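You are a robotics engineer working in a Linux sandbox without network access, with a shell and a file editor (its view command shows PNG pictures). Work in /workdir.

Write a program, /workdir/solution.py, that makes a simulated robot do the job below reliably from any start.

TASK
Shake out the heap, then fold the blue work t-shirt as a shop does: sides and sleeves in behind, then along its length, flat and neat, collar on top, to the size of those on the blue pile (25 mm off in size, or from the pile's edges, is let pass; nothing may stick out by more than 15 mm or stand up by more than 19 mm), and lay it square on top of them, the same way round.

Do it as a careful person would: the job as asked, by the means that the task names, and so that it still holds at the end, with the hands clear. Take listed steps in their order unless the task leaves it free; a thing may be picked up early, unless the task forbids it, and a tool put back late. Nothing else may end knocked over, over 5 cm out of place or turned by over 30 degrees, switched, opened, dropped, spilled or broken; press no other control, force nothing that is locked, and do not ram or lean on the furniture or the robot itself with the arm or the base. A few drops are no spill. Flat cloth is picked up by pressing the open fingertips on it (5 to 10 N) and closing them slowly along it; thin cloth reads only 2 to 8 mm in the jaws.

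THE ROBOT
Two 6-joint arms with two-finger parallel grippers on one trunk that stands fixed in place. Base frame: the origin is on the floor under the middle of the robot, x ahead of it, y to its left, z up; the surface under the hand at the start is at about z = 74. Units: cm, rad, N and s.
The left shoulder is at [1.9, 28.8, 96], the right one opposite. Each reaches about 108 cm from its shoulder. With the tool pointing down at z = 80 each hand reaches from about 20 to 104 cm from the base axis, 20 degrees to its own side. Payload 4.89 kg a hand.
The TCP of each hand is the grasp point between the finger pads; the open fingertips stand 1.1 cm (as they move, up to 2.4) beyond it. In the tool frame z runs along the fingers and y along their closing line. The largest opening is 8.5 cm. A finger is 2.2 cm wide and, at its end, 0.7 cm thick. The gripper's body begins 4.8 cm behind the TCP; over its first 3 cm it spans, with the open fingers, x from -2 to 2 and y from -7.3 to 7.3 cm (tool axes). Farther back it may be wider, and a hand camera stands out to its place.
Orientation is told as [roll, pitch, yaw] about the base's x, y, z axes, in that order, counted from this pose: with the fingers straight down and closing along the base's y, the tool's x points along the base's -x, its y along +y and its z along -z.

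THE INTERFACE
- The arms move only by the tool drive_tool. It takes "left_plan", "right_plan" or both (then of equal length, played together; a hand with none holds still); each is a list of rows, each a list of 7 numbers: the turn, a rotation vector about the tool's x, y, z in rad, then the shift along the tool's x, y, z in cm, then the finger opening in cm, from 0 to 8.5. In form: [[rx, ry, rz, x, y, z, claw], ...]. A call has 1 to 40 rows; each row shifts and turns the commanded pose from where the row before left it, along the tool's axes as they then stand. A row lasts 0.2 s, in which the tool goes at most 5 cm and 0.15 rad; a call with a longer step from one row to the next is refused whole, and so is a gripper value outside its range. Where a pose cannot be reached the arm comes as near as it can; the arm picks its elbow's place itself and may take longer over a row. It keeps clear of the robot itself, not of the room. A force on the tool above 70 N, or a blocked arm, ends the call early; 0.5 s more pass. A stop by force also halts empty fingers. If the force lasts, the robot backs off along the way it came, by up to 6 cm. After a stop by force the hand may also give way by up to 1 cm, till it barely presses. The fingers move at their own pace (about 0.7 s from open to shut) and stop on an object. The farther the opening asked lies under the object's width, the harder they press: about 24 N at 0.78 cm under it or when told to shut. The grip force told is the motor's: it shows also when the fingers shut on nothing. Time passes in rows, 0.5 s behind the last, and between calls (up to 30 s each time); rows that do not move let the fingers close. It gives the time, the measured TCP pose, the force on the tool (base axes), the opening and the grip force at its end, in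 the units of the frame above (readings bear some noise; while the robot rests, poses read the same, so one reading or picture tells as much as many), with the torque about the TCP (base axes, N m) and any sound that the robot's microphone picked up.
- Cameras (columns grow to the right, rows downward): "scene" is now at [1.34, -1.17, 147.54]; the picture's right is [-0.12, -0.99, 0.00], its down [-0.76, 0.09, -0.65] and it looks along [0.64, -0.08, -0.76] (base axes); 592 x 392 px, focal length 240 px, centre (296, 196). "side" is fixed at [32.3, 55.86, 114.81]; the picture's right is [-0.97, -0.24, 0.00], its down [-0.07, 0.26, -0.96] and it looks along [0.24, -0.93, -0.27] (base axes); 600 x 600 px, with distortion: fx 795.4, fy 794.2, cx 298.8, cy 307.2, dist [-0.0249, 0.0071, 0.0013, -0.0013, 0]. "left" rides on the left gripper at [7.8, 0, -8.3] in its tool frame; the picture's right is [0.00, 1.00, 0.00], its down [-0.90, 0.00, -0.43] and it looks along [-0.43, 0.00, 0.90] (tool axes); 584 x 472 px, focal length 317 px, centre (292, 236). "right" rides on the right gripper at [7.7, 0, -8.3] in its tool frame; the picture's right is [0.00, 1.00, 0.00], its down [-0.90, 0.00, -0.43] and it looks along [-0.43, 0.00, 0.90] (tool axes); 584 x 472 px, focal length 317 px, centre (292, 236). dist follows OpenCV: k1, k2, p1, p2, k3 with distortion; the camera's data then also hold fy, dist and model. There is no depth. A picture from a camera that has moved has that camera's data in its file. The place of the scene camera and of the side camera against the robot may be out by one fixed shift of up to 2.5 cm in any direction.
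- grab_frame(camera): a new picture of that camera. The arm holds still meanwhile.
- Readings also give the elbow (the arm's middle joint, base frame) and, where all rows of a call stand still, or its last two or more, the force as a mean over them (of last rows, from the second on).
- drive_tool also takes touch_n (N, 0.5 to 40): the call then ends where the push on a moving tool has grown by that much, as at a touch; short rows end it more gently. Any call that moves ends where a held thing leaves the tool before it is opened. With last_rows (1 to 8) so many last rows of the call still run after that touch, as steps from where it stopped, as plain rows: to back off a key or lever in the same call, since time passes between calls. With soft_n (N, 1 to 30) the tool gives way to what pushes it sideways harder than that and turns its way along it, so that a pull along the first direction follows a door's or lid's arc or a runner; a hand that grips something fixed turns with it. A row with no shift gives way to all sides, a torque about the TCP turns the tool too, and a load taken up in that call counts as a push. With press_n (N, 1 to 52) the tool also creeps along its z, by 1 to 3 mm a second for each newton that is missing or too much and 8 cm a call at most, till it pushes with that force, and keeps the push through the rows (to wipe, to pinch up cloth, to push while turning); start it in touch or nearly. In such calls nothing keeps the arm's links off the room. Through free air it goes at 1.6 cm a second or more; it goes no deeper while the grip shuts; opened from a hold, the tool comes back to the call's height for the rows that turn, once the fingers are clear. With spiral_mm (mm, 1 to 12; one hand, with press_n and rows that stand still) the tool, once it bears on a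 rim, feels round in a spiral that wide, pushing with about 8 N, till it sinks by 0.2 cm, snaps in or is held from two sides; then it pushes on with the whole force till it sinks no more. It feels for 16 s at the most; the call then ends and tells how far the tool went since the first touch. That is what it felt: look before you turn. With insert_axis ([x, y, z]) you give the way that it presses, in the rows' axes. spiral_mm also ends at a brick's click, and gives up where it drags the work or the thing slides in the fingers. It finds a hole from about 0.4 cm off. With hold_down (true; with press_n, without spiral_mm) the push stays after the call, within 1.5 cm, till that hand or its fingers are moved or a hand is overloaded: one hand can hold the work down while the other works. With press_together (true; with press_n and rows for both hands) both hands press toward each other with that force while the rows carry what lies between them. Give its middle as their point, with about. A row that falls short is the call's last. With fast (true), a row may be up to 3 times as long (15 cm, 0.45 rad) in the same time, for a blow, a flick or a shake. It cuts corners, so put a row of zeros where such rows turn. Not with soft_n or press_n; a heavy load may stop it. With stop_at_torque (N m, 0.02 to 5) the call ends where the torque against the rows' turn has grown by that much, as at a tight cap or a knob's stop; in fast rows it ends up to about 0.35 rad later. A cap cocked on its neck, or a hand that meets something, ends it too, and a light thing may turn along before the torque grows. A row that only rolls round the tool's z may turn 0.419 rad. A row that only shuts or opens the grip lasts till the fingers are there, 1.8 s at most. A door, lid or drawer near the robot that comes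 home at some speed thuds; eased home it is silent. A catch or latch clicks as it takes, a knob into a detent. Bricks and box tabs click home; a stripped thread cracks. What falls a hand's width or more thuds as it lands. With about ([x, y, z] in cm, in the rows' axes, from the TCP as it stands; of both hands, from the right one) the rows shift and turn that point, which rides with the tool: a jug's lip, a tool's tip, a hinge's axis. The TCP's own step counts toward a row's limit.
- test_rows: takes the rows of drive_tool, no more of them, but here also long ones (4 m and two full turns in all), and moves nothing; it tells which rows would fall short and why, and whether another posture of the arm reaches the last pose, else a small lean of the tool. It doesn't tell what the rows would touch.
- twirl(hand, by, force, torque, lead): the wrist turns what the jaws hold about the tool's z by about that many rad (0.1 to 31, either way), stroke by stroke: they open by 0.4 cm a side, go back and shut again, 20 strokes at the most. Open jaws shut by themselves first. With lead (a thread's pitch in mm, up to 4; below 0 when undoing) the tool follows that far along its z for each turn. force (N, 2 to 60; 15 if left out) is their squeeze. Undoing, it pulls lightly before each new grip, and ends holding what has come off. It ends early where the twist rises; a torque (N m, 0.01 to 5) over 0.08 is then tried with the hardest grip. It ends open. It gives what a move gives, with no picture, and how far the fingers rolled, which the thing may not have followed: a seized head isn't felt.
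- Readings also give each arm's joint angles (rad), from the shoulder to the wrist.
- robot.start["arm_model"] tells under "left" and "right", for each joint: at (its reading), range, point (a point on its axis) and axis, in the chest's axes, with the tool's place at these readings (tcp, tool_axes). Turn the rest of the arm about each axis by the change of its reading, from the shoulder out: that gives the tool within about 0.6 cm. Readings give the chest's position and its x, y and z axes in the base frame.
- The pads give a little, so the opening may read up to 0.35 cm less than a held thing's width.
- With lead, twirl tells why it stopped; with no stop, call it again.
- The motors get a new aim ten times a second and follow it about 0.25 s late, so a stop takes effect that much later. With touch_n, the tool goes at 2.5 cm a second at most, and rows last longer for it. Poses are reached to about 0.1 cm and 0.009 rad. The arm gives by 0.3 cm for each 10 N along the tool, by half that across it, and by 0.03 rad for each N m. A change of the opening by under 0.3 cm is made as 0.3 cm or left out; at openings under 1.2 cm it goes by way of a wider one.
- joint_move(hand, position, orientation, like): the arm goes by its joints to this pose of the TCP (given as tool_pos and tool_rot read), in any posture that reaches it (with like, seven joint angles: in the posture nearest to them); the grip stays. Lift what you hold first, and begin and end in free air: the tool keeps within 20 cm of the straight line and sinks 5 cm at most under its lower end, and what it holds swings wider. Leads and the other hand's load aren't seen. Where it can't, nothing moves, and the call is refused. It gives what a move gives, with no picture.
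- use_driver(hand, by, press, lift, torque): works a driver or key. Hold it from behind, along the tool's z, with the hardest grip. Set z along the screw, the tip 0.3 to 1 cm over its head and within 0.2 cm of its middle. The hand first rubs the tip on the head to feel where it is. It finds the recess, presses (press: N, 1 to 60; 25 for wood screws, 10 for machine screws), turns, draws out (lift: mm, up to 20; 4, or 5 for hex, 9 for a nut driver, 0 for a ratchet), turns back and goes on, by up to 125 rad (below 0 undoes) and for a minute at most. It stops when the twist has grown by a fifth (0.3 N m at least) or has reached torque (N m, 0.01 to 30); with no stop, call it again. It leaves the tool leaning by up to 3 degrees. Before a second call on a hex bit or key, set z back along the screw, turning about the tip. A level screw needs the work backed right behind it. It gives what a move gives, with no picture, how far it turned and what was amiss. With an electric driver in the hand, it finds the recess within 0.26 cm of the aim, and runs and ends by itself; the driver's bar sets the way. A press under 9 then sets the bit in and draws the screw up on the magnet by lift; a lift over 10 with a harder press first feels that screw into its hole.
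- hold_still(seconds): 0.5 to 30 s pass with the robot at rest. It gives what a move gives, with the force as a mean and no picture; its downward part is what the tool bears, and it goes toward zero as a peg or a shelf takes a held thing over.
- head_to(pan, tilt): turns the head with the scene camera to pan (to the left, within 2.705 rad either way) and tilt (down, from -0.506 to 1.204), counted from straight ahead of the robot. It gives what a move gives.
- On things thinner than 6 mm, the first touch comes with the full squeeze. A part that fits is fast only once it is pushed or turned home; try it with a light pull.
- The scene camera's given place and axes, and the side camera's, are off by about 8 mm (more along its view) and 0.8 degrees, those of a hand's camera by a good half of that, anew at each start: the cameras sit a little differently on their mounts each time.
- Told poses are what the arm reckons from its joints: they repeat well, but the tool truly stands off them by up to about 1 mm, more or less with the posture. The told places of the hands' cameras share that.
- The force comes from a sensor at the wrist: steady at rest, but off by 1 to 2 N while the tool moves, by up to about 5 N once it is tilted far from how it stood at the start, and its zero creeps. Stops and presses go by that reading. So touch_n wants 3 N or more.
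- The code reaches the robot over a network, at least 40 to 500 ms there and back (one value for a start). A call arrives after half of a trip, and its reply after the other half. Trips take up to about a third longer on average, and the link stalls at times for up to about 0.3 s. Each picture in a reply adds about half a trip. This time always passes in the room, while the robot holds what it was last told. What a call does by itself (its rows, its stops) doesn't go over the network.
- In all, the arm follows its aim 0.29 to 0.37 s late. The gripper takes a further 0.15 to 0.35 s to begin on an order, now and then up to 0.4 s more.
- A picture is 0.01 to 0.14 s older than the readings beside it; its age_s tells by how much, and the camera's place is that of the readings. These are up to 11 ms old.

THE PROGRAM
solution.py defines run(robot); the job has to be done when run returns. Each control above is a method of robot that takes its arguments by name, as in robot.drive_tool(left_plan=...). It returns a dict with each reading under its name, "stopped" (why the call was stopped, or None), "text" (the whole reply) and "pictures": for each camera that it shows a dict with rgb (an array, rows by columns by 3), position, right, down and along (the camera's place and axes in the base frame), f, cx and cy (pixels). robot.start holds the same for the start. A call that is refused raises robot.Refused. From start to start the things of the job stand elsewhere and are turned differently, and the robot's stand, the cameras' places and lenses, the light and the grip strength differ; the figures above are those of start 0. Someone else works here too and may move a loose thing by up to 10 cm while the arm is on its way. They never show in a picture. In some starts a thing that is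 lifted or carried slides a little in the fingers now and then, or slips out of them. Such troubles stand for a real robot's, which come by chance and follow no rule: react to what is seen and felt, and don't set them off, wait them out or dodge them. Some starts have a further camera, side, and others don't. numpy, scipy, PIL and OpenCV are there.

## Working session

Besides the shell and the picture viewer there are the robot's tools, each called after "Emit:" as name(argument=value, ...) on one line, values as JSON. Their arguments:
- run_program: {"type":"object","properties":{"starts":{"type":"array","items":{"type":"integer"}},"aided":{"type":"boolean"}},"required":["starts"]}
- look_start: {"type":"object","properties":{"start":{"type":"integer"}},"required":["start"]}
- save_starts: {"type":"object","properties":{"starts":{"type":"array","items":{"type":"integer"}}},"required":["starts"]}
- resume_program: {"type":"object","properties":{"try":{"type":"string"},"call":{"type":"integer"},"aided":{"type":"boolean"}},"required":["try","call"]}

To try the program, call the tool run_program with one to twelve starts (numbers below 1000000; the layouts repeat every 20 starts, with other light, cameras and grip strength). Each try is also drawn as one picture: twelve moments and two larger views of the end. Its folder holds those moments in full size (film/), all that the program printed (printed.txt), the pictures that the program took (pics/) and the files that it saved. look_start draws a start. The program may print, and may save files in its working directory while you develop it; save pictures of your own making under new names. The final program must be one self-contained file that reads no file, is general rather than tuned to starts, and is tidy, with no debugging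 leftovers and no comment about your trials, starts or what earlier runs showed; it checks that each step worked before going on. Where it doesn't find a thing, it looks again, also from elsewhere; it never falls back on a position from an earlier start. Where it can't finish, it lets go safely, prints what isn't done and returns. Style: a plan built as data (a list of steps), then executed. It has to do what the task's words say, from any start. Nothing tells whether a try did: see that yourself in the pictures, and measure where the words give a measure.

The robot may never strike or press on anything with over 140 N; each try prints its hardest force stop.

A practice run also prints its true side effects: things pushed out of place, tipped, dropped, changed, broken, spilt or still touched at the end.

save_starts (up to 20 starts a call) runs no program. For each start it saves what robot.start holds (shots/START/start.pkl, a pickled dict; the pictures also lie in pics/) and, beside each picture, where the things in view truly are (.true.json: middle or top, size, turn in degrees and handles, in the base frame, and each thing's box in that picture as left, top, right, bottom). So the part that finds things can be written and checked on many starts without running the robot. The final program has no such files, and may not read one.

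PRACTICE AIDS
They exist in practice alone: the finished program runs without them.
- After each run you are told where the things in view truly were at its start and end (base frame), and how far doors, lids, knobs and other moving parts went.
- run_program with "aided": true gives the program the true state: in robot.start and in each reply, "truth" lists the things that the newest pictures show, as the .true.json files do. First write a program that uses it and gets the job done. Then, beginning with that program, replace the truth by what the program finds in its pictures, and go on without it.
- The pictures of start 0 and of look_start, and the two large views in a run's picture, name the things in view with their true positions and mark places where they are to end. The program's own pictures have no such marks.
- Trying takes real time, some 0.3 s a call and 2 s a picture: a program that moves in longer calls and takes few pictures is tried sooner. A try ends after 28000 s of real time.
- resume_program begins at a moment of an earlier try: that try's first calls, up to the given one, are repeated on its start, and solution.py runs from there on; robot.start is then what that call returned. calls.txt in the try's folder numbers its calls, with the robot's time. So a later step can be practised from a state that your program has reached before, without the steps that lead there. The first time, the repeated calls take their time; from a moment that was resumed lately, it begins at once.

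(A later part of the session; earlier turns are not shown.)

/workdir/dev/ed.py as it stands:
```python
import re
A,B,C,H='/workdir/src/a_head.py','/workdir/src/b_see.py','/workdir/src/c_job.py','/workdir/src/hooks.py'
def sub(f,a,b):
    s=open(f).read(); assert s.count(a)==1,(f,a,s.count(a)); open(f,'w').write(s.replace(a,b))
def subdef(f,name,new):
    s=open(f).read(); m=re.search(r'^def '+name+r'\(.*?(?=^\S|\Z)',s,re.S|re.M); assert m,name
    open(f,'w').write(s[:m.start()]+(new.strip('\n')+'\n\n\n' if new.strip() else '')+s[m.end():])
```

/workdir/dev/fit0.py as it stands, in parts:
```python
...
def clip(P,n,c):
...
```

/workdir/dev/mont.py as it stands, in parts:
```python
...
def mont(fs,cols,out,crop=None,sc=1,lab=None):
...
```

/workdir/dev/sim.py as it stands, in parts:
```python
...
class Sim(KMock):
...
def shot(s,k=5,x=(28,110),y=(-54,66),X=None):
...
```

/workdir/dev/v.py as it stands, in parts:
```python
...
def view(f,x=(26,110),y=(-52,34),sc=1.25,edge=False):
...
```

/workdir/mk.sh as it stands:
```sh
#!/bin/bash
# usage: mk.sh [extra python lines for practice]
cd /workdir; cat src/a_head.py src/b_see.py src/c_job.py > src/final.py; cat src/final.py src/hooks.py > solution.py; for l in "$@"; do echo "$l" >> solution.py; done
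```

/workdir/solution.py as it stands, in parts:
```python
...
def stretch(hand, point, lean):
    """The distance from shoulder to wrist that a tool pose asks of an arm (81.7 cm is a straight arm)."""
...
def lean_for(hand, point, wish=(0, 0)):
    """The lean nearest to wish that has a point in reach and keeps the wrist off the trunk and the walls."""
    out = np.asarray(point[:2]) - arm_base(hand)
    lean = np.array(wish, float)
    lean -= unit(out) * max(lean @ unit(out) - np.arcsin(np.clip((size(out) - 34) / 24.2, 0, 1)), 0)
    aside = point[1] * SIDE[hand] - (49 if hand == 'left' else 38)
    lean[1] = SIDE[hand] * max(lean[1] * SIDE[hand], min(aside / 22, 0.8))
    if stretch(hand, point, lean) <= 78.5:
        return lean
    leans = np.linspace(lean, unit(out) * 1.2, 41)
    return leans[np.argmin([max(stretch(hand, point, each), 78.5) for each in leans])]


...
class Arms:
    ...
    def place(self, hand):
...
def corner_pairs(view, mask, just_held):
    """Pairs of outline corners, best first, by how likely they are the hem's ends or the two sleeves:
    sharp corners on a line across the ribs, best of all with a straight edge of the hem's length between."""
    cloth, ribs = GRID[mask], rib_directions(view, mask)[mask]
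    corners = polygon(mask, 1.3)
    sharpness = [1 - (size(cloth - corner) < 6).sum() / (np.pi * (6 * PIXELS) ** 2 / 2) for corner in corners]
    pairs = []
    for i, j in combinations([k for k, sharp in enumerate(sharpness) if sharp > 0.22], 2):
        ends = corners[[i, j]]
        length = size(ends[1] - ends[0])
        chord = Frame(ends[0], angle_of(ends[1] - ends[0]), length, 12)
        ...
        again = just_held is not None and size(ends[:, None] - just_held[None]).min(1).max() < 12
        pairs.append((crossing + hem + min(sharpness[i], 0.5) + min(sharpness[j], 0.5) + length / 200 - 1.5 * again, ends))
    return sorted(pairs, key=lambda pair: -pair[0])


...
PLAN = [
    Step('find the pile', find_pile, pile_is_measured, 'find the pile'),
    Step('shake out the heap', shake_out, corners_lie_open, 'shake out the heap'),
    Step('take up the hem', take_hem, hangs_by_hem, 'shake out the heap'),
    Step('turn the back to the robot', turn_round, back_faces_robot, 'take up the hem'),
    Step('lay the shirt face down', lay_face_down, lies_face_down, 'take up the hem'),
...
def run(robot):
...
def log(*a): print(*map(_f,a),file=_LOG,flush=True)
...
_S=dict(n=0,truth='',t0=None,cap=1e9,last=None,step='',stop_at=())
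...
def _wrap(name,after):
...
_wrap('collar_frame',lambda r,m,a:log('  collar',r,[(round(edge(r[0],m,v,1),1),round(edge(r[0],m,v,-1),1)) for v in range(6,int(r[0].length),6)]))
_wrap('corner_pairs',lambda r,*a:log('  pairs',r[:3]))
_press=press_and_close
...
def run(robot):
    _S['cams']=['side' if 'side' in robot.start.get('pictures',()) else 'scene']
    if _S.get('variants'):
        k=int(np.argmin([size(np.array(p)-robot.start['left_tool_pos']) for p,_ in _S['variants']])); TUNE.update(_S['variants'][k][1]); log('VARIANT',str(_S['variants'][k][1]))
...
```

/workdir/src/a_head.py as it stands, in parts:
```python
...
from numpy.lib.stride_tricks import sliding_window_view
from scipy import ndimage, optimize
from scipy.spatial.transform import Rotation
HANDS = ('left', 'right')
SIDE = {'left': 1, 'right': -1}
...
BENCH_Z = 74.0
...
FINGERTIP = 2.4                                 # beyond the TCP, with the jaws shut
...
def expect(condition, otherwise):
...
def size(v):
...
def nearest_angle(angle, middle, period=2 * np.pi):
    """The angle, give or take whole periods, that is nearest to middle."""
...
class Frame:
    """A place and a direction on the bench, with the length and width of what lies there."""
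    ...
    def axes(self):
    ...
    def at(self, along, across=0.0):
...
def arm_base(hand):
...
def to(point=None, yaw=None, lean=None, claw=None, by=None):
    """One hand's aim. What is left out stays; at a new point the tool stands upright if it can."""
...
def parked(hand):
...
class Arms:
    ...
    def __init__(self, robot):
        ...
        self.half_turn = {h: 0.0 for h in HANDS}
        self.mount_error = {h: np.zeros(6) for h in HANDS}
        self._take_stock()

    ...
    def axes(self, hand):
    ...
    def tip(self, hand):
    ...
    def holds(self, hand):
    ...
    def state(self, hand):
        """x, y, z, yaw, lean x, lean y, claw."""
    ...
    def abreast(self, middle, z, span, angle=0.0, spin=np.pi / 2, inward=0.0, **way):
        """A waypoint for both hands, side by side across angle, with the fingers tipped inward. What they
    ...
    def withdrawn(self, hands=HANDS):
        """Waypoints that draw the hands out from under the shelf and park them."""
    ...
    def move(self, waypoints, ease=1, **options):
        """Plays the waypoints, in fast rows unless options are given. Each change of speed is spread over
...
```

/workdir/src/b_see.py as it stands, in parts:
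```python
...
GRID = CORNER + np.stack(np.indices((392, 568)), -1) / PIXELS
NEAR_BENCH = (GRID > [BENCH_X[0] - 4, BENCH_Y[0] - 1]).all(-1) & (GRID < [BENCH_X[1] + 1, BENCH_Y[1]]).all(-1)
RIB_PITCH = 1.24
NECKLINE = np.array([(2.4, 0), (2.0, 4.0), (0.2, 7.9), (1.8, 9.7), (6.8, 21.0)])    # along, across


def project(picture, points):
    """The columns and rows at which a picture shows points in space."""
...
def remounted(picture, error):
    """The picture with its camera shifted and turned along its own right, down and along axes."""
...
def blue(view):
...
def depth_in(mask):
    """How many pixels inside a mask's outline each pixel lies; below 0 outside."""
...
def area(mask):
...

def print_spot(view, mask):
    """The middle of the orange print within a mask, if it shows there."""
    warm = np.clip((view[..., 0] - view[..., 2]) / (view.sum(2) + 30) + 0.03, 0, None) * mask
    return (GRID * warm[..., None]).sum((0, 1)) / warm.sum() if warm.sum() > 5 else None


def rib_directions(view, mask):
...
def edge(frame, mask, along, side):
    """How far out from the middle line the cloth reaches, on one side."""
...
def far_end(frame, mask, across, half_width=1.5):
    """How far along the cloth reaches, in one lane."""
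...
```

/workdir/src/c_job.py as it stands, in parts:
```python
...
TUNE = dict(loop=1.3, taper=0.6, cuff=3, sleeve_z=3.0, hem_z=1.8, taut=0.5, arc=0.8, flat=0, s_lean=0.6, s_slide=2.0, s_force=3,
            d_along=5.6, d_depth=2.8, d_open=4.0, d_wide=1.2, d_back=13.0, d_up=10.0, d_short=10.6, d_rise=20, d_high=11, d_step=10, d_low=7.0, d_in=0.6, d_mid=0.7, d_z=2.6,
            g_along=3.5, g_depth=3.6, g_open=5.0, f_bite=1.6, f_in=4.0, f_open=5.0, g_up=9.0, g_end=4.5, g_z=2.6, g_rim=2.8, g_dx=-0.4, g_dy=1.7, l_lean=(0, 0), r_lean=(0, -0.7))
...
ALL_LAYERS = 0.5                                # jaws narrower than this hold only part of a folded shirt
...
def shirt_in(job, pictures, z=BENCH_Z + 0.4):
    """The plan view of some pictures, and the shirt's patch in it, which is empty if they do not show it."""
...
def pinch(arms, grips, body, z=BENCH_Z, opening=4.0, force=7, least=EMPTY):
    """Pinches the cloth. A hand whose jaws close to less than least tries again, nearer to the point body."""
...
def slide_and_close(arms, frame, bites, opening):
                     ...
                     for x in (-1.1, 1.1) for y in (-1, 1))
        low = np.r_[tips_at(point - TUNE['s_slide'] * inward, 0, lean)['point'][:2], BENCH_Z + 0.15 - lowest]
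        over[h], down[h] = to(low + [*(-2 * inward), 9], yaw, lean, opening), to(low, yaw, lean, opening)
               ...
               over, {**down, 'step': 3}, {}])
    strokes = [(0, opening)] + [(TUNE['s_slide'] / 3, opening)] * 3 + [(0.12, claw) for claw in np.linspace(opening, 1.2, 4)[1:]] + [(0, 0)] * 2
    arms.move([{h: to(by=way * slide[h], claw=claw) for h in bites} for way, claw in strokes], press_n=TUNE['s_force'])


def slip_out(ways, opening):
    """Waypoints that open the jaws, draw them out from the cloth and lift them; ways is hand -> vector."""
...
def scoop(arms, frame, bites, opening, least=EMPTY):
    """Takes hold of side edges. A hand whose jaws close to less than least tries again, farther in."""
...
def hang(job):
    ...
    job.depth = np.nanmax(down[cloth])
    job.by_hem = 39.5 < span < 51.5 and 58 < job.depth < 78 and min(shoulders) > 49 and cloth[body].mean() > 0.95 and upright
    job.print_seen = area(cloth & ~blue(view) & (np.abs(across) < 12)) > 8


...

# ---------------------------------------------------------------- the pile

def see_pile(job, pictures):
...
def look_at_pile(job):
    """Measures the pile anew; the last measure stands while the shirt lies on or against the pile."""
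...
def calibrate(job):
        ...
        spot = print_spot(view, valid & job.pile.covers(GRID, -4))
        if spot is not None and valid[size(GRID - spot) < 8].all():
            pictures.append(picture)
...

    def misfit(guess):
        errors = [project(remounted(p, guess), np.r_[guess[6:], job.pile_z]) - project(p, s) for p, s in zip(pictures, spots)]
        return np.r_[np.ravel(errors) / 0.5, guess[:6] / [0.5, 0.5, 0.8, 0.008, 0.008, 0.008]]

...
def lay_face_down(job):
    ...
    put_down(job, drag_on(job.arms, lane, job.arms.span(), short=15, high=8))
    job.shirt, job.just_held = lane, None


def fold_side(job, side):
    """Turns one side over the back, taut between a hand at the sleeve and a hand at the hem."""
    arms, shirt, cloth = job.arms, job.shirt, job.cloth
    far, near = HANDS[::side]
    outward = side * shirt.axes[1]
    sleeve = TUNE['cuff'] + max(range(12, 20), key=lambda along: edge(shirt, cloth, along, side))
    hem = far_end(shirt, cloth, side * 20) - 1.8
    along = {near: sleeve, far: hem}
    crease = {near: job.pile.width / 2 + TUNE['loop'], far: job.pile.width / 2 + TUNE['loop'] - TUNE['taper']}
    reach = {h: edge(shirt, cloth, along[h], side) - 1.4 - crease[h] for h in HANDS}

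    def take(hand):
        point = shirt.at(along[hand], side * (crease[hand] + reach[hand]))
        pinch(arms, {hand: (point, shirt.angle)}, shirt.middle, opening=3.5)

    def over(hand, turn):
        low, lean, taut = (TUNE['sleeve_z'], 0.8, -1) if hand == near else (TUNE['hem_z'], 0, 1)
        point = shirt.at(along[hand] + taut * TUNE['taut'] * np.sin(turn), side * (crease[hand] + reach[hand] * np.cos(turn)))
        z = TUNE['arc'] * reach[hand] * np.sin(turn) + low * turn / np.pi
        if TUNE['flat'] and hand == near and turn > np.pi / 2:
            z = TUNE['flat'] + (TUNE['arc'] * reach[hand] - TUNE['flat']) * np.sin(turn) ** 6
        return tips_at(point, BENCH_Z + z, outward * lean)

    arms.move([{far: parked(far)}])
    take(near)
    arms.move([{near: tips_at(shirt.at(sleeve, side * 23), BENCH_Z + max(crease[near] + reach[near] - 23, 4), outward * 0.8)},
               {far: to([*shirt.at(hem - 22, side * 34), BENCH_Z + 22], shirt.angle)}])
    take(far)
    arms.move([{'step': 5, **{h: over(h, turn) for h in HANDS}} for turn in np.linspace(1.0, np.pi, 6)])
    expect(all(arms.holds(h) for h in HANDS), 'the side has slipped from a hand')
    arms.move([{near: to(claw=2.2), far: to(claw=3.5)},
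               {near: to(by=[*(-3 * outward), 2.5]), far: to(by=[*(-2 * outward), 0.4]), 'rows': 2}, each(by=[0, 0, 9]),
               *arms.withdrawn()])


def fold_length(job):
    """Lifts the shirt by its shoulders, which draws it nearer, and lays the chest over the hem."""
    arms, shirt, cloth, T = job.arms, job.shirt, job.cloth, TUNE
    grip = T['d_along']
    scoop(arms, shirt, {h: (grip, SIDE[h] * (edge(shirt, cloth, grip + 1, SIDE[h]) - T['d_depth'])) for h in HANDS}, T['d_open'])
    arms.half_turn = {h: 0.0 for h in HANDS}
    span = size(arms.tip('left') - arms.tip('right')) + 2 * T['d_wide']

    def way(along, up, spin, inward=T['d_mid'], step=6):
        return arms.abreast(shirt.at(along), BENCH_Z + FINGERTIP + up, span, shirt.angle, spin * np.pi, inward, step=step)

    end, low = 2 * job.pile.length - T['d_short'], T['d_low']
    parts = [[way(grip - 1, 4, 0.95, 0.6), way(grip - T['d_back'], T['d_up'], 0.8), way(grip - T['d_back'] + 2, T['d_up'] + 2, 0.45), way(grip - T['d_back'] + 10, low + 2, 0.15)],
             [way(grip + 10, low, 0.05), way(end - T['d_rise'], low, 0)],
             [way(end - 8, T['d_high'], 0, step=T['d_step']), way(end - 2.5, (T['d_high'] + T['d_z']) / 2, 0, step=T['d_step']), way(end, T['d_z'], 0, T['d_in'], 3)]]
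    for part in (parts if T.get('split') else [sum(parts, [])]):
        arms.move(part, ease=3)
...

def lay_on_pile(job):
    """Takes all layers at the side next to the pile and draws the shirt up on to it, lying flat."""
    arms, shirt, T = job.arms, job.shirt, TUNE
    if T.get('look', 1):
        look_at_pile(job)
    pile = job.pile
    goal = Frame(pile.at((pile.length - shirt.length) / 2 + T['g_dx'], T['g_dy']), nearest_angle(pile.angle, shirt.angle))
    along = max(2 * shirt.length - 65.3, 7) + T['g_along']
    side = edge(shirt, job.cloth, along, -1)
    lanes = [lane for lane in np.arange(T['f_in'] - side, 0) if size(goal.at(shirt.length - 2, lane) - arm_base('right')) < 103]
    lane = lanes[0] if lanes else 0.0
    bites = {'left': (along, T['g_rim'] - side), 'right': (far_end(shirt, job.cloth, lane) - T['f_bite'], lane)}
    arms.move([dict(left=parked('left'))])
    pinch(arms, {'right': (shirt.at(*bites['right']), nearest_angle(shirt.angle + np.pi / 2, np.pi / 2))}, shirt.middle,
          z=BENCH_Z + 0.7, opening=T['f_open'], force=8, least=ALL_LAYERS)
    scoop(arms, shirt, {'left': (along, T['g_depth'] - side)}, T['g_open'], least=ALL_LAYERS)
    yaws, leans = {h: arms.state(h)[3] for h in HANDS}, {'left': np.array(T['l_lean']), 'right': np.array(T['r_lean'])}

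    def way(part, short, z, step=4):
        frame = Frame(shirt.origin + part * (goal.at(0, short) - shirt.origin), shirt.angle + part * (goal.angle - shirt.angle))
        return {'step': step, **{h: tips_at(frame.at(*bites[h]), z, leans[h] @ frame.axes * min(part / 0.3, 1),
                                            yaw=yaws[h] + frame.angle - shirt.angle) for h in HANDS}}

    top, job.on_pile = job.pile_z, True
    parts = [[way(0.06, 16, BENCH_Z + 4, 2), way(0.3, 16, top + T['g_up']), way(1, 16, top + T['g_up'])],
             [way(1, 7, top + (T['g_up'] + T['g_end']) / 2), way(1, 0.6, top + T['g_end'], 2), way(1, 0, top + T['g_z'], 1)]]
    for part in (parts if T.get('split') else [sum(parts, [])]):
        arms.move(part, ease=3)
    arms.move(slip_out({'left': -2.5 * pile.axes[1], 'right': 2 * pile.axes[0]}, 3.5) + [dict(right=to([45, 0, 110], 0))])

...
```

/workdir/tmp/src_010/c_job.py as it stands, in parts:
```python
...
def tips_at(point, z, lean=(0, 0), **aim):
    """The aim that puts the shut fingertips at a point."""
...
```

```bash
cd /workdir && python - <<'E'
import sys,re; sys.path.insert(0,'dev')
from ed import *
sub(A,"from scipy import ndimage, optimize","from scipy import ndimage, optimize, stats")
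sub(A,"self.mount_error = {h: np.zeros(6) for h in HANDS}","self.mount_error = {camera: np.zeros(6) for camera in (*HANDS, 'scene')}")
subdef(B,'print_spot','''
def print_spot(view, mask):
    """The middle of the orange print within a mask, if it shows there."""
    orange = np.clip(cv2.GaussianBlur(view[..., 0] - view[..., 1], (0, 0), 1) - 5, 0, None) * mask
    return (GRID * orange[..., None]).sum((0, 1)) / orange.sum() if area(orange > 0) > 5 else None
''')
open(B,'a').write('''def crease_line(frame, mask, side):
    """A straight line through what shows of a side's crease: how far out it lies, as a function of along."""
    along = np.arange(9, 55, 2)
    out = np.array([edge(frame, mask, each, side) for each in along])
    expect(np.count_nonzero(out > 9) > 7, 'the crease is not to be seen')
    return np.poly1d(stats.theilslopes(out[out > 9], along[out > 9], method='joint')[:2])


''')
s=open(C).read()
s=re.sub(r'TUNE = dict\(.*?\)\)\n','''TUNE = dict(first=(2.0, 1.1), goal=0.2, taper=0.5, short=9.4, turn=0.045, dy=1.7, dx=-0.4)
''',s,count=1,flags=re.S)
for k,v in dict(s_lean=0.6,s_force=3).items(): s=s.replace(f"TUNE['{k}']",str(v))
s=s.replace("point - TUNE['s_slide'] * inward","point - 2 * inward").replace("[(TUNE['s_slide'] / 3, opening)] * 3","[(2 / 3, opening)] * 3")
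open(C,'w').write(s)
sub(C,"job.by_hem = 39.5 < span","job.by_hem = 42.5 < span")
sub(C,"job.shirt, job.just_held = lane, None","job.shirt = lane")
sub(C,"valid[size(GRID - spot) < 8].all()","valid[size(GRID - spot) < 6.5].all()")
sub(C,"guess[:6] / [0.5, 0.5, 0.8, 0.008, 0.008, 0.008]]","guess[:6] / [0.5, 0.5, 1.5, 0.008, 0.008, 0.008]]")
sub(C,"""# ---------------------------------------------------------------- the pile
""",'''def align_scene_camera(job):
    """Finds how the scene camera sits, so that it shows the shirt's outline where the hand's camera saw it."""
    picture = job.arms.picture('scene')
    inside = depth_in(ndimage.binary_fill_holes(blue(picture['rgb'])))
    outline = np.insert(GRID[depth_in(job.cloth) == 1][::3], 2, BENCH_Z + 0.5, axis=1)
    doubt = np.array([1.5, 1.5, 1.5, 0.015, 0.015, 0.015])

    def misfit(error):
        pixels = project(remounted(picture, error * doubt), outline)
        return np.r_[ndimage.map_coordinates(inside, pixels[::-1], order=1, mode='nearest'), error]

    job.arms.mount_error['scene'] = optimize.least_squares(misfit, np.zeros(6), loss='soft_l1').x * doubt


def roll_in(job, side, along):
    """Draws a turned side farther over till the scene camera shows its crease where it belongs.
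    along is hand -> where it holds the side. The second crease makes up for the first."""
    arms, shirt = job.arms, job.shirt
    places = np.array(list(along.values()))
    goal = job.pile.width / 2 + TUNE['goal'] - TUNE['taper'] * (places > 40)
    if side < 0:
        goal -= np.clip(crease_line(shirt, job.cloth, 1)(places) - goal, -1, 1)
    for _ in range(3):
        _, cloth = shirt_in(job, [remounted(arms.picture('scene'), arms.mount_error['scene'])], BENCH_Z + 0.7)
        slid = np.median([edge(shirt, job.cloth, each, -side) - edge(shirt, cloth, each, -side) for each in range(42, 62, 2)])
        excess = crease_line(shirt, cloth, side)(places) - np.clip(slid, -2, 2) - goal
        if excess.max() < 0.3:
            return
        arms.move([{'step': 2.5, **{h: to(by=[*(-2 * side * shirt.axes[1] * each), 0])
                                    for h, each in zip(along, np.clip(excess, 0, 3))}}])


# ---------------------------------------------------------------- the pile
''')
subdef(C,'fold_side','''
def fold_side(job, side):
    """Turns one side over the back, taut between a hand at the sleeve and a hand at the hem."""
    arms, shirt, cloth = job.arms, job.shirt, job.cloth
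    far, near = HANDS[::side]
    outward = side * shirt.axes[1]
    along = {near: 3 + max(range(12, 20), key=lambda each: edge(shirt, cloth, each, side)),
             far: far_end(shirt, cloth, side * 20) - 1.8}
    bite = {h: edge(shirt, cloth, along[h], side) - 1.5 for h in HANDS}
    hinge = {near: job.pile.width / 2 + TUNE['first'][0], far: job.pile.width / 2 + TUNE['first'][1]}

    def take(hand):
        pinch(arms, {hand: (shirt.at(along[hand], side * bite[hand]), shirt.angle)}, shirt.middle, opening=3.5)

    def over(hand, turn):
        end_height, lean, taut = (3.0, 0.8, -0.5) if hand == near else (1.8, 0, 0.5)
        radius = bite[hand] - hinge[hand]
        point = shirt.at(along[hand] + taut * np.sin(turn), side * (hinge[hand] + radius * np.cos(turn)))
        return tips_at(point, BENCH_Z + 0.8 * radius * np.sin(turn) + end_height * turn / np.pi, outward * lean)

    arms.move([{h: parked(h) for h in HANDS}])
    align_scene_camera(job)
    take(near)
    arms.move([{near: tips_at(shirt.at(along[near], side * 23), BENCH_Z + max(bite[near] - 23, 4), outward * 0.8)},
               {far: to([*shirt.at(along[far] - 22, side * 34), BENCH_Z + 22], shirt.angle)}])
    take(far)
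    arms.move([{'step': 5, **{h: over(h, turn) for h in HANDS}} for turn in np.linspace(1.0, np.pi, 6)])
    expect(all(arms.holds(h) for h in HANDS), 'the side has slipped from a hand')
    roll_in(job, side, along)
    arms.move([{near: to(claw=2.2), far: to(claw=3.5)},
               {near: to(by=[*(-3 * outward), 2.5]), far: to(by=[*(-2 * outward), 0.4]), 'rows': 2}, each(by=[0, 0, 9]),
               *arms.withdrawn()])
''')
subdef(C,'fold_length','''
def fold_length(job):
    """Lifts the shirt by its shoulders, which draws it nearer, and lays the chest over the hem."""
    arms, shirt = job.arms, job.shirt
    scoop(arms, shirt, {h: (5.6, SIDE[h] * (edge(shirt, job.cloth, 6.6, SIDE[h]) - 2.9)) for h in HANDS}, opening=4)
    arms.half_turn = {h: 0.0 for h in HANDS}
    span, end = size(arms.tip('left') - arms.tip('right')) + 2.4, 2 * job.pile.length - TUNE['short']
    path = [  # along, height, half turns of the wrists, inward lean, cm a row
        (4.6, 4, 0.95, 0.6, 6), (-7.4, 10, 0.8, 0.7, 6), (-5.4, 12, 0.45, 0.7, 6), (2.6, 9, 0.15, 0.7, 6),
        (15.6, 7, 0.05, 0.7, 6), (end - 20, 7, 0, 0.7, 6),
        (end - 8, 11, 0, 0.7, 10), (end - 2.5, 6.8, 0, 0.7, 10), (end, 2.6, 0, 0.6, 3)]
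    arms.move([arms.abreast(shirt.at(along), BENCH_Z + FINGERTIP + height, span, shirt.angle, turns * np.pi, inward, step=step)
               for along, height, turns, inward, step in path], ease=3)
    expect(all(arms.holds(h) for h in HANDS), 'a shoulder has slipped from the hand')
    arms.move(slip_out({h: SIDE[h] * 4.5 * shirt.axes[1] for h in HANDS}, 2.6) + arms.withdrawn())
''')
subdef(C,'lay_on_pile','''
def lay_on_pile(job):
    """Takes all layers at the side next to the pile and draws the shirt up on to it, lying flat."""
    look_at_pile(job)
    arms, shirt, pile = job.arms, job.shirt, job.pile
    # The hands go a little past the pile's place, since the cloth lags behind them.
    goal = Frame(pile.at((pile.length - shirt.length) / 2 + TUNE['dx'], TUNE['dy']), nearest_angle(pile.angle, shirt.angle) - TUNE['turn'])
    along = max(2 * shirt.length - SHIRT_LENGTH, 4.3) + 6.2         # well over the hem, which lies beneath
    side = edge(shirt, job.cloth, along, -1)
    lane = next((lane for lane in np.arange(4 - side, 0) if size(goal.at(shirt.length - 2, lane) - arm_base('right')) < 103), 0.0)
    held = {'left': (along, 2.9 - side), 'right': (far_end(shirt, job.cloth, lane) - 1.7, lane)}
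    arms.move([dict(left=parked('left'))])
    pinch(arms, {'right': (shirt.at(*held['right']), nearest_angle(shirt.angle + np.pi / 2, np.pi / 2))}, shirt.middle,
          z=BENCH_Z + 0.7, opening=5, force=8, least=ALL_LAYERS)
    scoop(arms, shirt, {'left': (along, 3.7 - side)}, opening=5, least=ALL_LAYERS)
    yaws, leans = {h: arms.state(h)[3] for h in HANDS}, {'left': np.zeros(2), 'right': np.array([0, -0.7])}

    def way(part, short, height, step):
        frame = Frame(shirt.origin + part * (goal.at(0, short) - shirt.origin), shirt.angle + part * (goal.angle - shirt.angle))
        return {'step': step, **{h: tips_at(frame.at(*held[h]), job.pile_z + height, leans[h] @ frame.axes * min(part / 0.3, 1),
                                            yaw=yaws[h] + frame.angle - shirt.angle) for h in HANDS}}

    path = [  # part of the way to a place beside the goal, how far beside, height over the pile, cm a row
        (0.06, 16, 0.2, 2), (0.3, 16, 9, 4), (1, 16, 9, 4), (1, 7, 6.75, 4), (1, 0.6, 4.5, 2), (1, 0, 2.6, 1)]
    job.on_pile = True
    arms.move([way(*each) for each in path], ease=3)
    expect(all(arms.holds(h) for h in HANDS), 'the shirt has slipped from a hand')
    arms.move(slip_out({'left': -2.5 * pile.axes[1], 'right': 2 * pile.axes[0]}, 3.5) + [dict(right=to([45, 0, 110], 0))])
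''')
sub(B,"RIB_PITCH = 1.24\n","RIB_PITCH = 1.24\nSHIRT_LENGTH = 68.0\n")
E
grep -n "each" src/b_see.py src/c_job.py | grep "for each\|lambda each\|, each in\|each in" | cut -c1-150; cat dev/sim.py | head -120
```

```text
src/b_see.py:216:    out = np.array([edge(frame, mask, each, side) for each in along])
src/c_job.py:159:    and for each pixel how far down from top and how far across it lies (not a number where unseen)."""
src/c_job.py:251:        slid = np.median([edge(shirt, job.cloth, each, -side) - edge(shirt, cloth, each, -side) for each in range(42, 62, 2)])
src/c_job.py:256:                                    for h, each in zip(along, np.clip(excess, 0, 3))}}])
src/c_job.py:393:    along = {near: 3 + max(range(12, 20), key=lambda each: edge(shirt, cloth, each, side)),
src/c_job.py:461:    arms.move([way(*each) for each in path], ease=3)
"""The kinematic mock with my cloth model under it."""
import os; os.environ['OMP_NUM_THREADS']=os.environ['OPENBLAS_NUM_THREADS']='1'
import sys; sys.path.insert(0,'/workdir/dev')
import mock,inspect,copy
from mock import KMock,ARM,Rot,caps,segd,camera,pile_of,R2,pickle,R0
import cloth; from cloth import *
from mont import mont
class Box:
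    def __init__(s,c,a): s.c,s.a=c,a
    def covers(s,P): return (np.abs((P-s.c)@R2(s.a))<[18.3,14]).all(1)
def draw(cl,p,bg,flip):
    X=cl.x-p['position']; z=X@p['along']; U=np.c_[p['cx']+p['f']*(X@p['right'])/np.maximum(z,1),p['cy']+p['f']*(X@p['down'])/np.maximum(z,1)]; H,W=bg.shape[:2]
    Z=np.zeros((H,W)); ID=np.full((H,W),-1); UV=np.zeros((H,W,2)); N=cross(X[cl.T[:,1]]-X[cl.T[:,0]],X[cl.T[:,2]]-X[cl.T[:,0]]); N/=np.linalg.norm(N,axis=1)[:,None]+1e-9
    for t,tri in enumerate(cl.T):
        if z[tri].min()<2: continue
        u=U[tri]; lo=np.maximum(np.floor(u.min(0)).astype(int),0); hi=np.minimum(np.ceil(u.max(0)).astype(int)+1,(W,H)); a,b=u[1]-u[0],u[2]-u[0]; D=a[0]*b[1]-a[1]*b[0]
        if (hi<=lo).any() or abs(D)<1e-3: continue
        px,py=np.arange(lo[0],hi[0])[None]-u[0,0],np.arange(lo[1],hi[1])[:,None]-u[0,1]; q=(px*b[1]-py*b[0])/D; r=(py*a[0]-px*a[1])/D; B=np.dstack([1-q-r,q,r])
        w=B@(1/z[tri]); sl=np.s_[lo[1]:hi[1],lo[0]:hi[0]]; m=(B.min(2)>-.03)&(w>Z[sl]); Z[sl][m]=w[m]; ID[sl][m]=t; UV[sl][m]=B[m]@cl.P[tri]
    face=dot(N,X[cl.T[:,0]])<0; sh=.55+.45*np.abs(N@[.25,.25,.93]); col=np.array([62,90,130.])*(sh[ID]*(1+.04*np.sin(UV[...,1]*2*np.pi/1.24)))[...,None]
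    col[(face[ID]==flip)&(np.abs(UV[...,0]-16)<1.8)&(np.abs(UV[...,1])<6)]=(220,140,90)
    ID[(ID>=0)&(Z<1e-3)]=-1
    return np.where((ID>=0)[...,None],col,bg).astype('u1')
class Sim(KMock):
    def __init__(s,n,flip=False,**kw):
        KMock.__init__(s,n,None); s.cl=Cloth(**{**dict(hinge=1,c=2),**kw}); c,a=pile_of(n); s.cl.pile=(Box(c,a),77.8); s.tex=mock.texture([],(c,a)); s.flip=flip
        s.pose={h:ARM[h].fk(s.q[h])[:2] for h in ARM}; s.aim={h:[s.pose[h]]*30 for h in ARM}; s.jaw=dict(s.w); s.tie={}; s.film=[]; s.quiet=0; s.F={h:np.zeros(3) for h in ARM}; s.gap=9; s.clock=0; s.layers={}; s.verbose=1
    def rep(s,**k):
        o=KMock.rep(s,**k)
        for h in ARM: o[h+'_grip_width']=s.w[h] or (.33*s.layers[h] if h in s.tie else 0.); o[h+'_wrist_force']=s.F[h].tolist()
        return o
    def grab_frame(s,camera):
        p=mock.camera(s,camera); a=mock.render(p,s.tex,74)['rgb']; b=mock.render(p,s.tex,77.3)['rgb']; isp=lambda i:(i[...,1]<140.5)&(np.abs(i[...,2].astype(int)-i[...,0])>30)
        a[isp(a)]=(150,146,130); a[isp(b)]=b[isp(b)]; return s.rep(pictures={camera:{**p,'rgb':draw(s.cl,p,a,s.flip)}})
    def fingers(s):
        F=[]
        for h in ARM:
            x,Q=s.pose[h]; tip=2.4-1.3*(s.jaw[h]/8.5)**2; L=np.array([(a,b*(s.jaw[h]/2+.35),tip-.4-c) for a in(-.7,.7) for b in(-1,1) for c in(0,.9,1.8,3)])
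            F.append(x+L@Q.T+(0 if h not in s.tie and s.jaw[h]>1.5 and not s.pressing else [0,0,500]))
        return np.vstack(F)
    pressing=False
    def touch(s,_): return False
    def tick(s):
        cl=s.cl; F0=s.fingers(); old=dict(s.pose)
        for h in ARM:
            A=s.aim[h]=s.aim[h][-30:]; u,_,v=np.linalg.svd(np.mean([a[1] for a in A],0)); s.pose[h]=(np.mean([a[0] for a in A],0),u@v); s.jaw[h]+=np.clip(s.w[h]-s.jaw[h],-.1,.1)
            if h in s.tie and s.jaw[h]>1.0 and s.w[h]>0: del s.tie[h]; s.F[h]=np.zeros(3)
        F1=s.fingers(); F0=np.where(np.abs(F1-F0)>50,F1,F0); ties=[]; s.clock+=1
        for h,t in s.tie.items():
            L0=t['L']+(t['L0']-t['L'])*t['u']; t['u']=max(t['u']-.012,0); L1=t['L']+(t['L0']-t['L'])*t['u']; X1=s.pose[h][0]+L1@s.pose[h][1].T
            ties.append((t['W'],t['Wt'],old[h][0]+L0@old[h][1].T,X1,t['k'])); s.F[h]=-(t['k']*(X1-t['W']@cl.x)).sum(0)/2.4e6
        if not ties and s.quiet>25 and cKDTree(cl.x).query(F1,distance_upper_bound=2)[0].min()>2: return
        cl.step(8,F0=F0,F1=F1,ties=ties); s.quiet=s.quiet+1 if np.percentile(np.abs(cl.v).max(1),99)<1.5 and not ties else 0
        if s.clock%25==0: s.film.append((s.n+1,cl.x.astype('f'),{h:s.pose[h] for h in ARM}))
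    def under(s,X):
        tri=s.cl.x[s.cl.T]; a,b,r=tri[:,1,:2]-tri[:,0,:2],tri[:,2,:2]-tri[:,0,:2],X[:2]-tri[:,0,:2]; D=a[:,0]*b[:,1]-a[:,1]*b[:,0]+1e-9
        p,q=(r[:,0]*b[:,1]-r[:,1]*b[:,0])/D,(r[:,1]*a[:,0]-r[:,0]*a[:,1])/D; B=np.c_[1-p-q,p,q]; t=np.where(B.min(1)>=0)[0]; return t,B[t]
    def grip(s,h,opening):
        x,Q=s.pose[h]; tip=x+Q[:,2]*2.2; ey=Q[:,1]*[1,1,0]; ey/=np.linalg.norm(ey); ex=np.cross(ey,[0,0,-1]); rows=[]; L=[]; n=0
        for a in(-.8,.8):
            for b,to,up in((-.38,-.25,0),(0,0,.3*opening),(.38,.25,0)):
                t,B=s.under(tip+ex*a+ey*b*opening); n=max(n,len(t)); z=dot(B,s.cl.x[s.cl.T[t],2])
                for r,k in enumerate(np.argsort(z)): w=np.zeros(s.cl.n); w[s.cl.T[t[k]]]=B[k]; rows.append(w); L.append(tip+ex*a+ey*to*(1+r*1.5)+[0,0,up+.45*r+.15])
        if not rows: return
        W=sp.csr_matrix(np.array(rows)); s.layers[h]=n; s.tie[h]=dict(W=W,Wt=W.T.tocsr(),L=(np.array(L)-x)@Q,L0=(W@s.cl.x-x)@Q,u=1.,k=1.6e6/max(np.linalg.eigvalsh((W@W.T).toarray()).max(),1))
        if s.verbose: print('   grip',h,'layers',n,np.unique((W@s.cl.P/3).round()*3,axis=0).astype(int).tolist())
    def scoop(s,h):
        x,Q=s.pose[h]; tip=x+Q[:,2]*2.2; up=Q[:,1]*np.sign(Q[2,1]); n=up*[1,1,0]; n/=np.linalg.norm(n); ex=np.cross(n,[0,0,1]); fx=Q[:,0]*np.sign(Q[:,0]@ex); rows=[]; L=[]; N=0
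        for a in(-.8,.8):
            for b in(0,1.3):
                t,B=s.under(tip+ex*a-n*b); N=max(N,len(t)); z=dot(B,s.cl.x[s.cl.T[t],2])
                for r,k in enumerate(np.argsort(z)): w=np.zeros(s.cl.n); w[s.cl.T[t[k]]]=B[k]; rows.append(w); L.append(tip+fx*a-Q[:,2]*b+up*.45*(r-len(t)/2+.5))
        if not rows: return
        W=sp.csr_matrix(np.array(rows)); s.layers[h]=N; s.tie[h]=dict(W=W,Wt=W.T.tocsr(),L=(np.array(L)-x)@Q,L0=(W@s.cl.x-x)@Q,u=1.,k=1.6e6/max(np.linalg.eigvalsh((W@W.T).toarray()).max(),1))
        if s.verbose: print('   scoop',h,'layers',N,np.unique((W@s.cl.P/3).round()*3,axis=0).astype(int).tolist())
    def hold_still(s,seconds):
        s.play({},int(seconds/.008)); s.t+=seconds; return s.rep()
    def play(s,goal,n,stop=None):
        st={h:s.aim[h][-1] for h in ARM}; rv={h:Rot.from_matrix(st[h][1].T@goal[h][1]).as_rotvec() for h in goal}
        for k in range(1,n+1):
            for h in ARM: s.aim[h].append((st[h][0]+(goal[h][0]-st[h][0])*k/n,st[h][1]@Rot.from_rotvec(rv[h]*k/n).as_matrix()) if h in goal else st[h])
            s.tick()
            if stop and stop(): return True
    def drive_tool(s,fast=False,**k):
        pl={h:k[h+'_plan'] for h in ARM if h+'_plan' in k}; N=len(list(pl.values())[0]); cur={h:ARM[h].fk(s.q[h])[:2] for h in pl}; w0=dict(s.w); s.pressing='press_n' in k
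        if s.pressing and all(abs(cur[h][1][2,1])>.25 for h in pl):
            for h in pl:
                x,Q=cur[h]; cur[h]=(x+Q@np.sum(pl[h],0)[3:6],Q); s.q[h]=ARM[h].ik(*cur[h],s.q[h])[0]
            s.play(cur,60)
            for h in pl:
                if pl[h][-1][6]==0: s.w[h]=0; s.scoop(h)
            s.play({},110); s.t+=4; s.pressing=False; return s.rep()
        if s.pressing:
            for h in pl:
                x,Q=cur[h]; tip=x+Q[:,2]*2.3; d=(tip[2]-s.cl.ground(tip[None])[0])/-Q[2,2]; cur[h]=(x+Q[:,2]*min(d,.3)-[0,0,max(d-.3,0)*-Q[2,2]],Q); s.q[h]=ARM[h].ik(*cur[h],s.q[h])[0]
            s.play(cur,40)
            for h in pl:
                if pl[h][-1][6]==0: s.w[h]=0; s.grip(h,w0[h])
            s.play({},110); s.t+=5; s.pressing=False; return s.rep()
        f0=dict(s.F); q0=dict(s.q); hit=False
        def touched():
            return any(np.linalg.norm(s.F[h][:2])>.95 or s.pose[h][0][2]-2.4<s.cl.ground(s.pose[h][0][None]+[0,0,9])[0]-.25 for h in pl)
        for i in range(N):
            for h in pl: r=np.array(pl[h][i]); x,Q=cur[h]; cur[h]=(x+Q@r[3:6],Q@Rot.from_rotvec(r[:3]).as_matrix()); s.w[h]=r[6]
            still=all(not np.any(np.abs(pl[h][i][:6])>1e-4) for h in pl) and any(abs(s.w[h]-s.jaw[h])>1 for h in pl)
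            if s.play(cur,50 if 'touch_n' in k else 80 if still else 25,touched if 'touch_n' in k else None): hit=True; break
        w=dict(s.w); s.n-=1; KMock.drive_tool(s,fast,**{a:(v[:i+1] if a.endswith('plan') else v) for a,v in k.items()}); s.w=w
        if hit:
            for h in pl: s.q[h]=ARM[h].ik(*s.pose[h],s.q[h])[0]; s.aim[h]=[s.pose[h]]*30
        s.play({},80); return s.rep(stopped='touch' if hit else None)
    def heap(s,seed):
        r=np.random.default_rng(seed); cl=s.cl; cl.place([36,-10],0); i=np.array([r.integers(cl.n)]); a=cl.x[i].copy(); b=np.array([[59,-6,145.]])
        for k in range(200): cl.step(8,[(i,a+(b-a)*k/200)])
        for k in range(330): cl.step(8,[(i,b+[4*np.sin(k/25+seed),4*np.cos(k/33),-k/5])])
        for k in range(100): cl.step(8)
def shot(s,k=5,x=(28,110),y=(-54,66),X=None):
    im,Z=render(s.cl,x,y,k,X=X); b=s.cl.pile[0]; C=np.array([(-18.3,-14),(18.3,-14),(18.3,14),(-18.3,14)])@R2(b.a).T+b.c
    cv2.polylines(im,[np.c_[(y[1]-C[:,1])*k,(x[1]-C[:,0])*k].astype('i4')],True,(0,200,0),1); cv2.putText(im,f'top {Z.max():.1f} med {np.median(Z[Z>0]):.1f}',(5,im.shape[0]-6),0,.45,(255,255,255),1); return im
```

```bash
cd /workdir && python - <<'E'
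import sys,re; sys.path.insert(0,'dev')
from ed import *
sub(B,"edge(frame, mask, each, side) for each in along","edge(frame, mask, place, side) for place in along")
sub(C,"edge(shirt, job.cloth, each, -side) - edge(shirt, cloth, each, -side) for each in range(42, 62, 2)","edge(shirt, job.cloth, place, -side) - edge(shirt, cloth, place, -side) for place in range(42, 62, 2)")
sub(C,"""        arms.move([{'step': 2.5, **{h: to(by=[*(-2 * side * shirt.axes[1] * each), 0])
                                    for h, each in zip(along, np.clip(excess, 0, 3))}}])
""","""        pulls = np.outer(2 * np.clip(excess, 0, 3), [*(-side * shirt.axes[1]), 0])
        arms.move([{'step': 2.5, **{h: to(by=pull) for h, pull in zip(along, pulls)}}])
""")
sub(C,"key=lambda each: edge(shirt, cloth, each, side)","key=lambda place: edge(shirt, cloth, place, side)")
sub(C,"way(*each) for each in path","way(*stage) for stage in path")
sub(A,"max(stretch(hand, point, each), 78.5) for each in leans","max(stretch(hand, point, lean), 78.5) for lean in leans")
sub(B,"- 1.5 * again","- 2 * again")
sub(H,"_wrap('corner_pairs'","""_wrap('crease_line',lambda r,f,m,s:log('  crease',s,float(r(18)),float(r(66)),[round(edge(f,m,v,s),1) for v in range(9,66,4)],'other',[round(edge(f,m,v,-s),1) for v in range(42,62,4)]))
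_wrap('align_scene_camera',lambda r,job:log('  scene mount',job.arms.mount_error['scene']*[10,10,10,1000,1000,1000]))
_wrap('corner_pairs'""")
sub(H,"    if _S.get('variants'):","    if _S.get('by_start'): v=_S['by_start'][int(robot.start['left_tool_pos'][0]*100)%len(_S['by_start'])]; TUNE.update(v); log('VARIANT',str(v))\n    if _S.get('variants'):")
E
./mk.sh && cp solution.py tmp/loc/solution.py && cat > tmp/s9.py <<'E'
import sys,os,time; sys.path.insert(0,'/workdir/dev'); sys.path.insert(0,'/workdir/tmp/loc')
from sim import *
n=int(sys.argv[1]); W=f'/workdir/tmp/m{n%2}'; os.makedirs(W,exist_ok=True); os.chdir(W); os.system('rm -f *.pkl *.jpg')
import solution as S
m=Sim(n,flip=bool(int(sys.argv[2])),c=1.4,dead=.3); m.cl.place([35,-9],0.1); ims=[shot(m,3.3)]; t=time.time(); m.verbose=0
g0=m.grab_frame; err=np.random.default_rng(n).normal(size=6)*[1.3,1.3,1.5,.012,.012,.012]; print(np.round(-err*[10,10,10,1e3,1e3,1e3]))
def gf(camera):
    o=g0(camera)
    if camera=='scene': o['pictures'][camera]=S.remounted(o['pictures'][camera],err)
    return o
m.grab_frame=gf
def lay(job): job.shirt=S.Frame(np.array([99.5,-4.]),.1)
for k in (1,2,3): S.PLAN[k].do=S.PLAN[k].check=lambda job:0
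S.PLAN[4].do=lay; S.MOST_SETBACKS=0
for st in S.PLAN[5:]:
    def g(job,do=st.do,name=st.name):
        try: do(job)
        finally: ims.append(shot(m,3.3)); print(name,round(m.t),round(time.time()-t),flush=True); mont(ims,5,f'/workdir/tmp/s{n%2}.png')
    st.do=g
S.run(m)
E
(timeout 550 python tmp/s9.py 4 0 > tmp/o0.txt 2>&1 & timeout 550 python tmp/s9.py 13 0 > tmp/o1.txt 2>&1; wait); cat tmp/o0.txt tmp/o1.txt; grep -hE "crease|mount|edges|collar|CHECK|SETB|CRASH" tmp/m0/log.txt tmp/m1/log.txt | cut -c1-250
```

```text
[  8.   2. -25.  -8.  20.   0.]
Could not find the pile: the pile is not to be seen
Not done: find the pile; shake out the heap; take up the hem; turn the back to the robot; lay the shirt face down; fold in one side and sleeve; fold in the other side and sleeve; fold along the length; lay the shirt on the pile
[-24.  40. -14.  -1. -16.  -5.]
fold in one side and sleeve 53 21
call 61 ['move', 'fold_side', 'g', 'g'] {'arms': (6, [1.3, 5.0, 6.0])}
fold in the other side and sleeve 83 41
fold along the length 103 57
Could not fold along the length: the folded shirt is not the size of the pile
Not done: fold along the length; lay the shirt on the pile
SETBACK find_pile the pile is not to be seen
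  collar (F(76.8,47.4,188.0deg,37.4x27.8),0.24) ((13.7,13.8),(13.8,13.8),(13.7,13.8),(13.8,13.9),(13.9,13.8),(14.0,13.9))
  mount [-0.4,0.9,-2.9,0.1,1.2,-3.7]
  collar (F(76.5,47.6,189.0deg,36.9x27.4),0.28) ((13.9,13.4),(13.8,13.5),(13.7,13.6),(13.6,13.7),(13.5,13.8))
  edges F(34.6,-9.2,5.9deg,68.7x0.0) ((22.0,21.5),(28.6,28.2),(34.0,34.0),(30.2,30.2),(23.8,23.7),(23.7,23.8),(23.7,23.8),(23.7,23.7),(23.8,23.8))
  scene mount [-23.6,40.0,-12.7,0.2,-15.2,-8.4]
  crease 1 14.04 15.19 (14.3,14.2,13.8,13.6,13.9,14.2,14.6,14.7,14.8,14.9,14.9,14.6,14.3,13.5,12.9) other (23.5,23.5,23.4,23.6,23.5)
  crease 1 14.11 14.45 (14.3,14.2,13.8,13.6,13.9,14.2,14.6,14.7,14.8,14.4,14.0,13.8,12.7,12.2,11.8) other (23.5,23.5,23.4,23.6,23.5)
  crease 1 14.13 13.63 (14.3,14.2,13.8,13.6,13.9,14.2,14.5,14.4,14.3,14.1,13.2,12.5,12.1,11.7,10.8) other (23.5,23.5,23.4,23.6,23.5)
  edges F(34.6,-9.2,5.9deg,68.7x0.0) ((14.7,21.5),(14.6,27.9),(14.7,33.8),(14.6,29.9),(14.7,23.7),(14.7,23.6),(13.7,23.6),(12.6,23.7),(12.3,23.5))
  scene mount [-23.9,42.2,-6.7,1.9,-15.0,-8.1]
  crease 1 14.66 14.36 (14.7,14.6,14.6,14.8,14.7,14.6,14.6,14.7,14.8,14.4,14.0,13.0,12.6,12.5,12.3) other (23.6,23.7,23.6,23.6,23.7)
  crease -1 14.18 14.85 (14.3,14.3,14.2,14.0,14.1,14.2,14.2,14.4,14.6,14.6,14.6,14.6,14.3,13.8,13.1) other (14.5,13.8,13.2,12.7,12.3)
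  crease -1 12.61 12.46 (13.5,13.2,12.7,12.4,12.4,12.5,12.5,12.4,12.5,12.7,12.6,12.4,12.2,11.9,10.4) other (14.5,13.8,13.2,12.7,12.3)
  collar (F(34.9,-8.3,5.9deg,68.1x27.7),0.27) ((13.8,14.5),(13.7,14.2),(13.9,13.7),(13.9,13.4),(13.8,13.5),(13.9,13.5),(13.8,13.7),(13.2,13.7),(12.1,13.5),(11.7,13.4),(11.3,12.8))
  collar (F(102.1,-1.2,185.9deg,40.0x28.6),0.29) ((13.3,14.2),(14.4,14.5),(14.5,14.3),(14.2,14.1),(13.5,14.2),(13.6,14.2))
CHECK FAILED fold_length the folded shirt is not the size of the pile
```

```bash
cd /workdir && grep -E "^#(5[6-9]|6[0-3]) |STEP" tmp/m1/log.txt | cut -c1-170; grep -n "arms" dev/kmock.py dev/mock.py | head; 
```

```text
STEP find_pile None
STEP fold_left F(34.6,-9.2,5.9deg,68.7x0.0)
STEP fold_right F(34.6,-9.2,5.9deg,68.7x0.0)
#56 t=70.1 dt=1.9 n=6 r=2 |[55.7,-28.4,84.5] w=0.33 F=[0,0,0] |[102.8,-24.2,77.2] w=3.5 F=[0,0,0] 
#57 t=75.1 dt=5.0 n=8 r=2 |[55.7,-28.4,84.5] w=0.33 F=[0,0,0] |[102.9,-24.2,76.3] w=0.33 F=[0,0,0] 
#58 t=78.2 dt=3.1 n=12 r=4 |[53.3,-5.1,78.7] w=0.33 F=[0,0,0] |[100.6,-10.3,77.9] w=0.33 F=[0,0,0] 
#60 t=79.3 dt=1.1 n=2 r=2 |[53.2,-3.6,78.7] w=0.33 F=[0,0,0] |[100.0,-6.2,77.8] w=0.33 F=[0,0,0] 
#62 t=82.6 dt=3.3 n=13 r=2 |[38.0,46.0,132.0] w=4.0 F=[0,0,0] |[38.0,-38.0,132.0] w=4.0 F=[0,0,0] 
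#63 t=84.5 dt=1.9 n=6 r=0 |[58.3,-8.8,116.0] w=8.5 F=[0,0,0] |[38.0,-38.0,132.0] w=4.0 F=[0,0,0] 
STEP fold_length F(34.9,-8.3,5.9deg,68.1x27.7)
dev/kmock.py:42:            if g[0]<4 and g[0]<msgs.get('arms',(0,[9]))[1][0]: msgs['arms']=(i,np.round(g,1).tolist())
```

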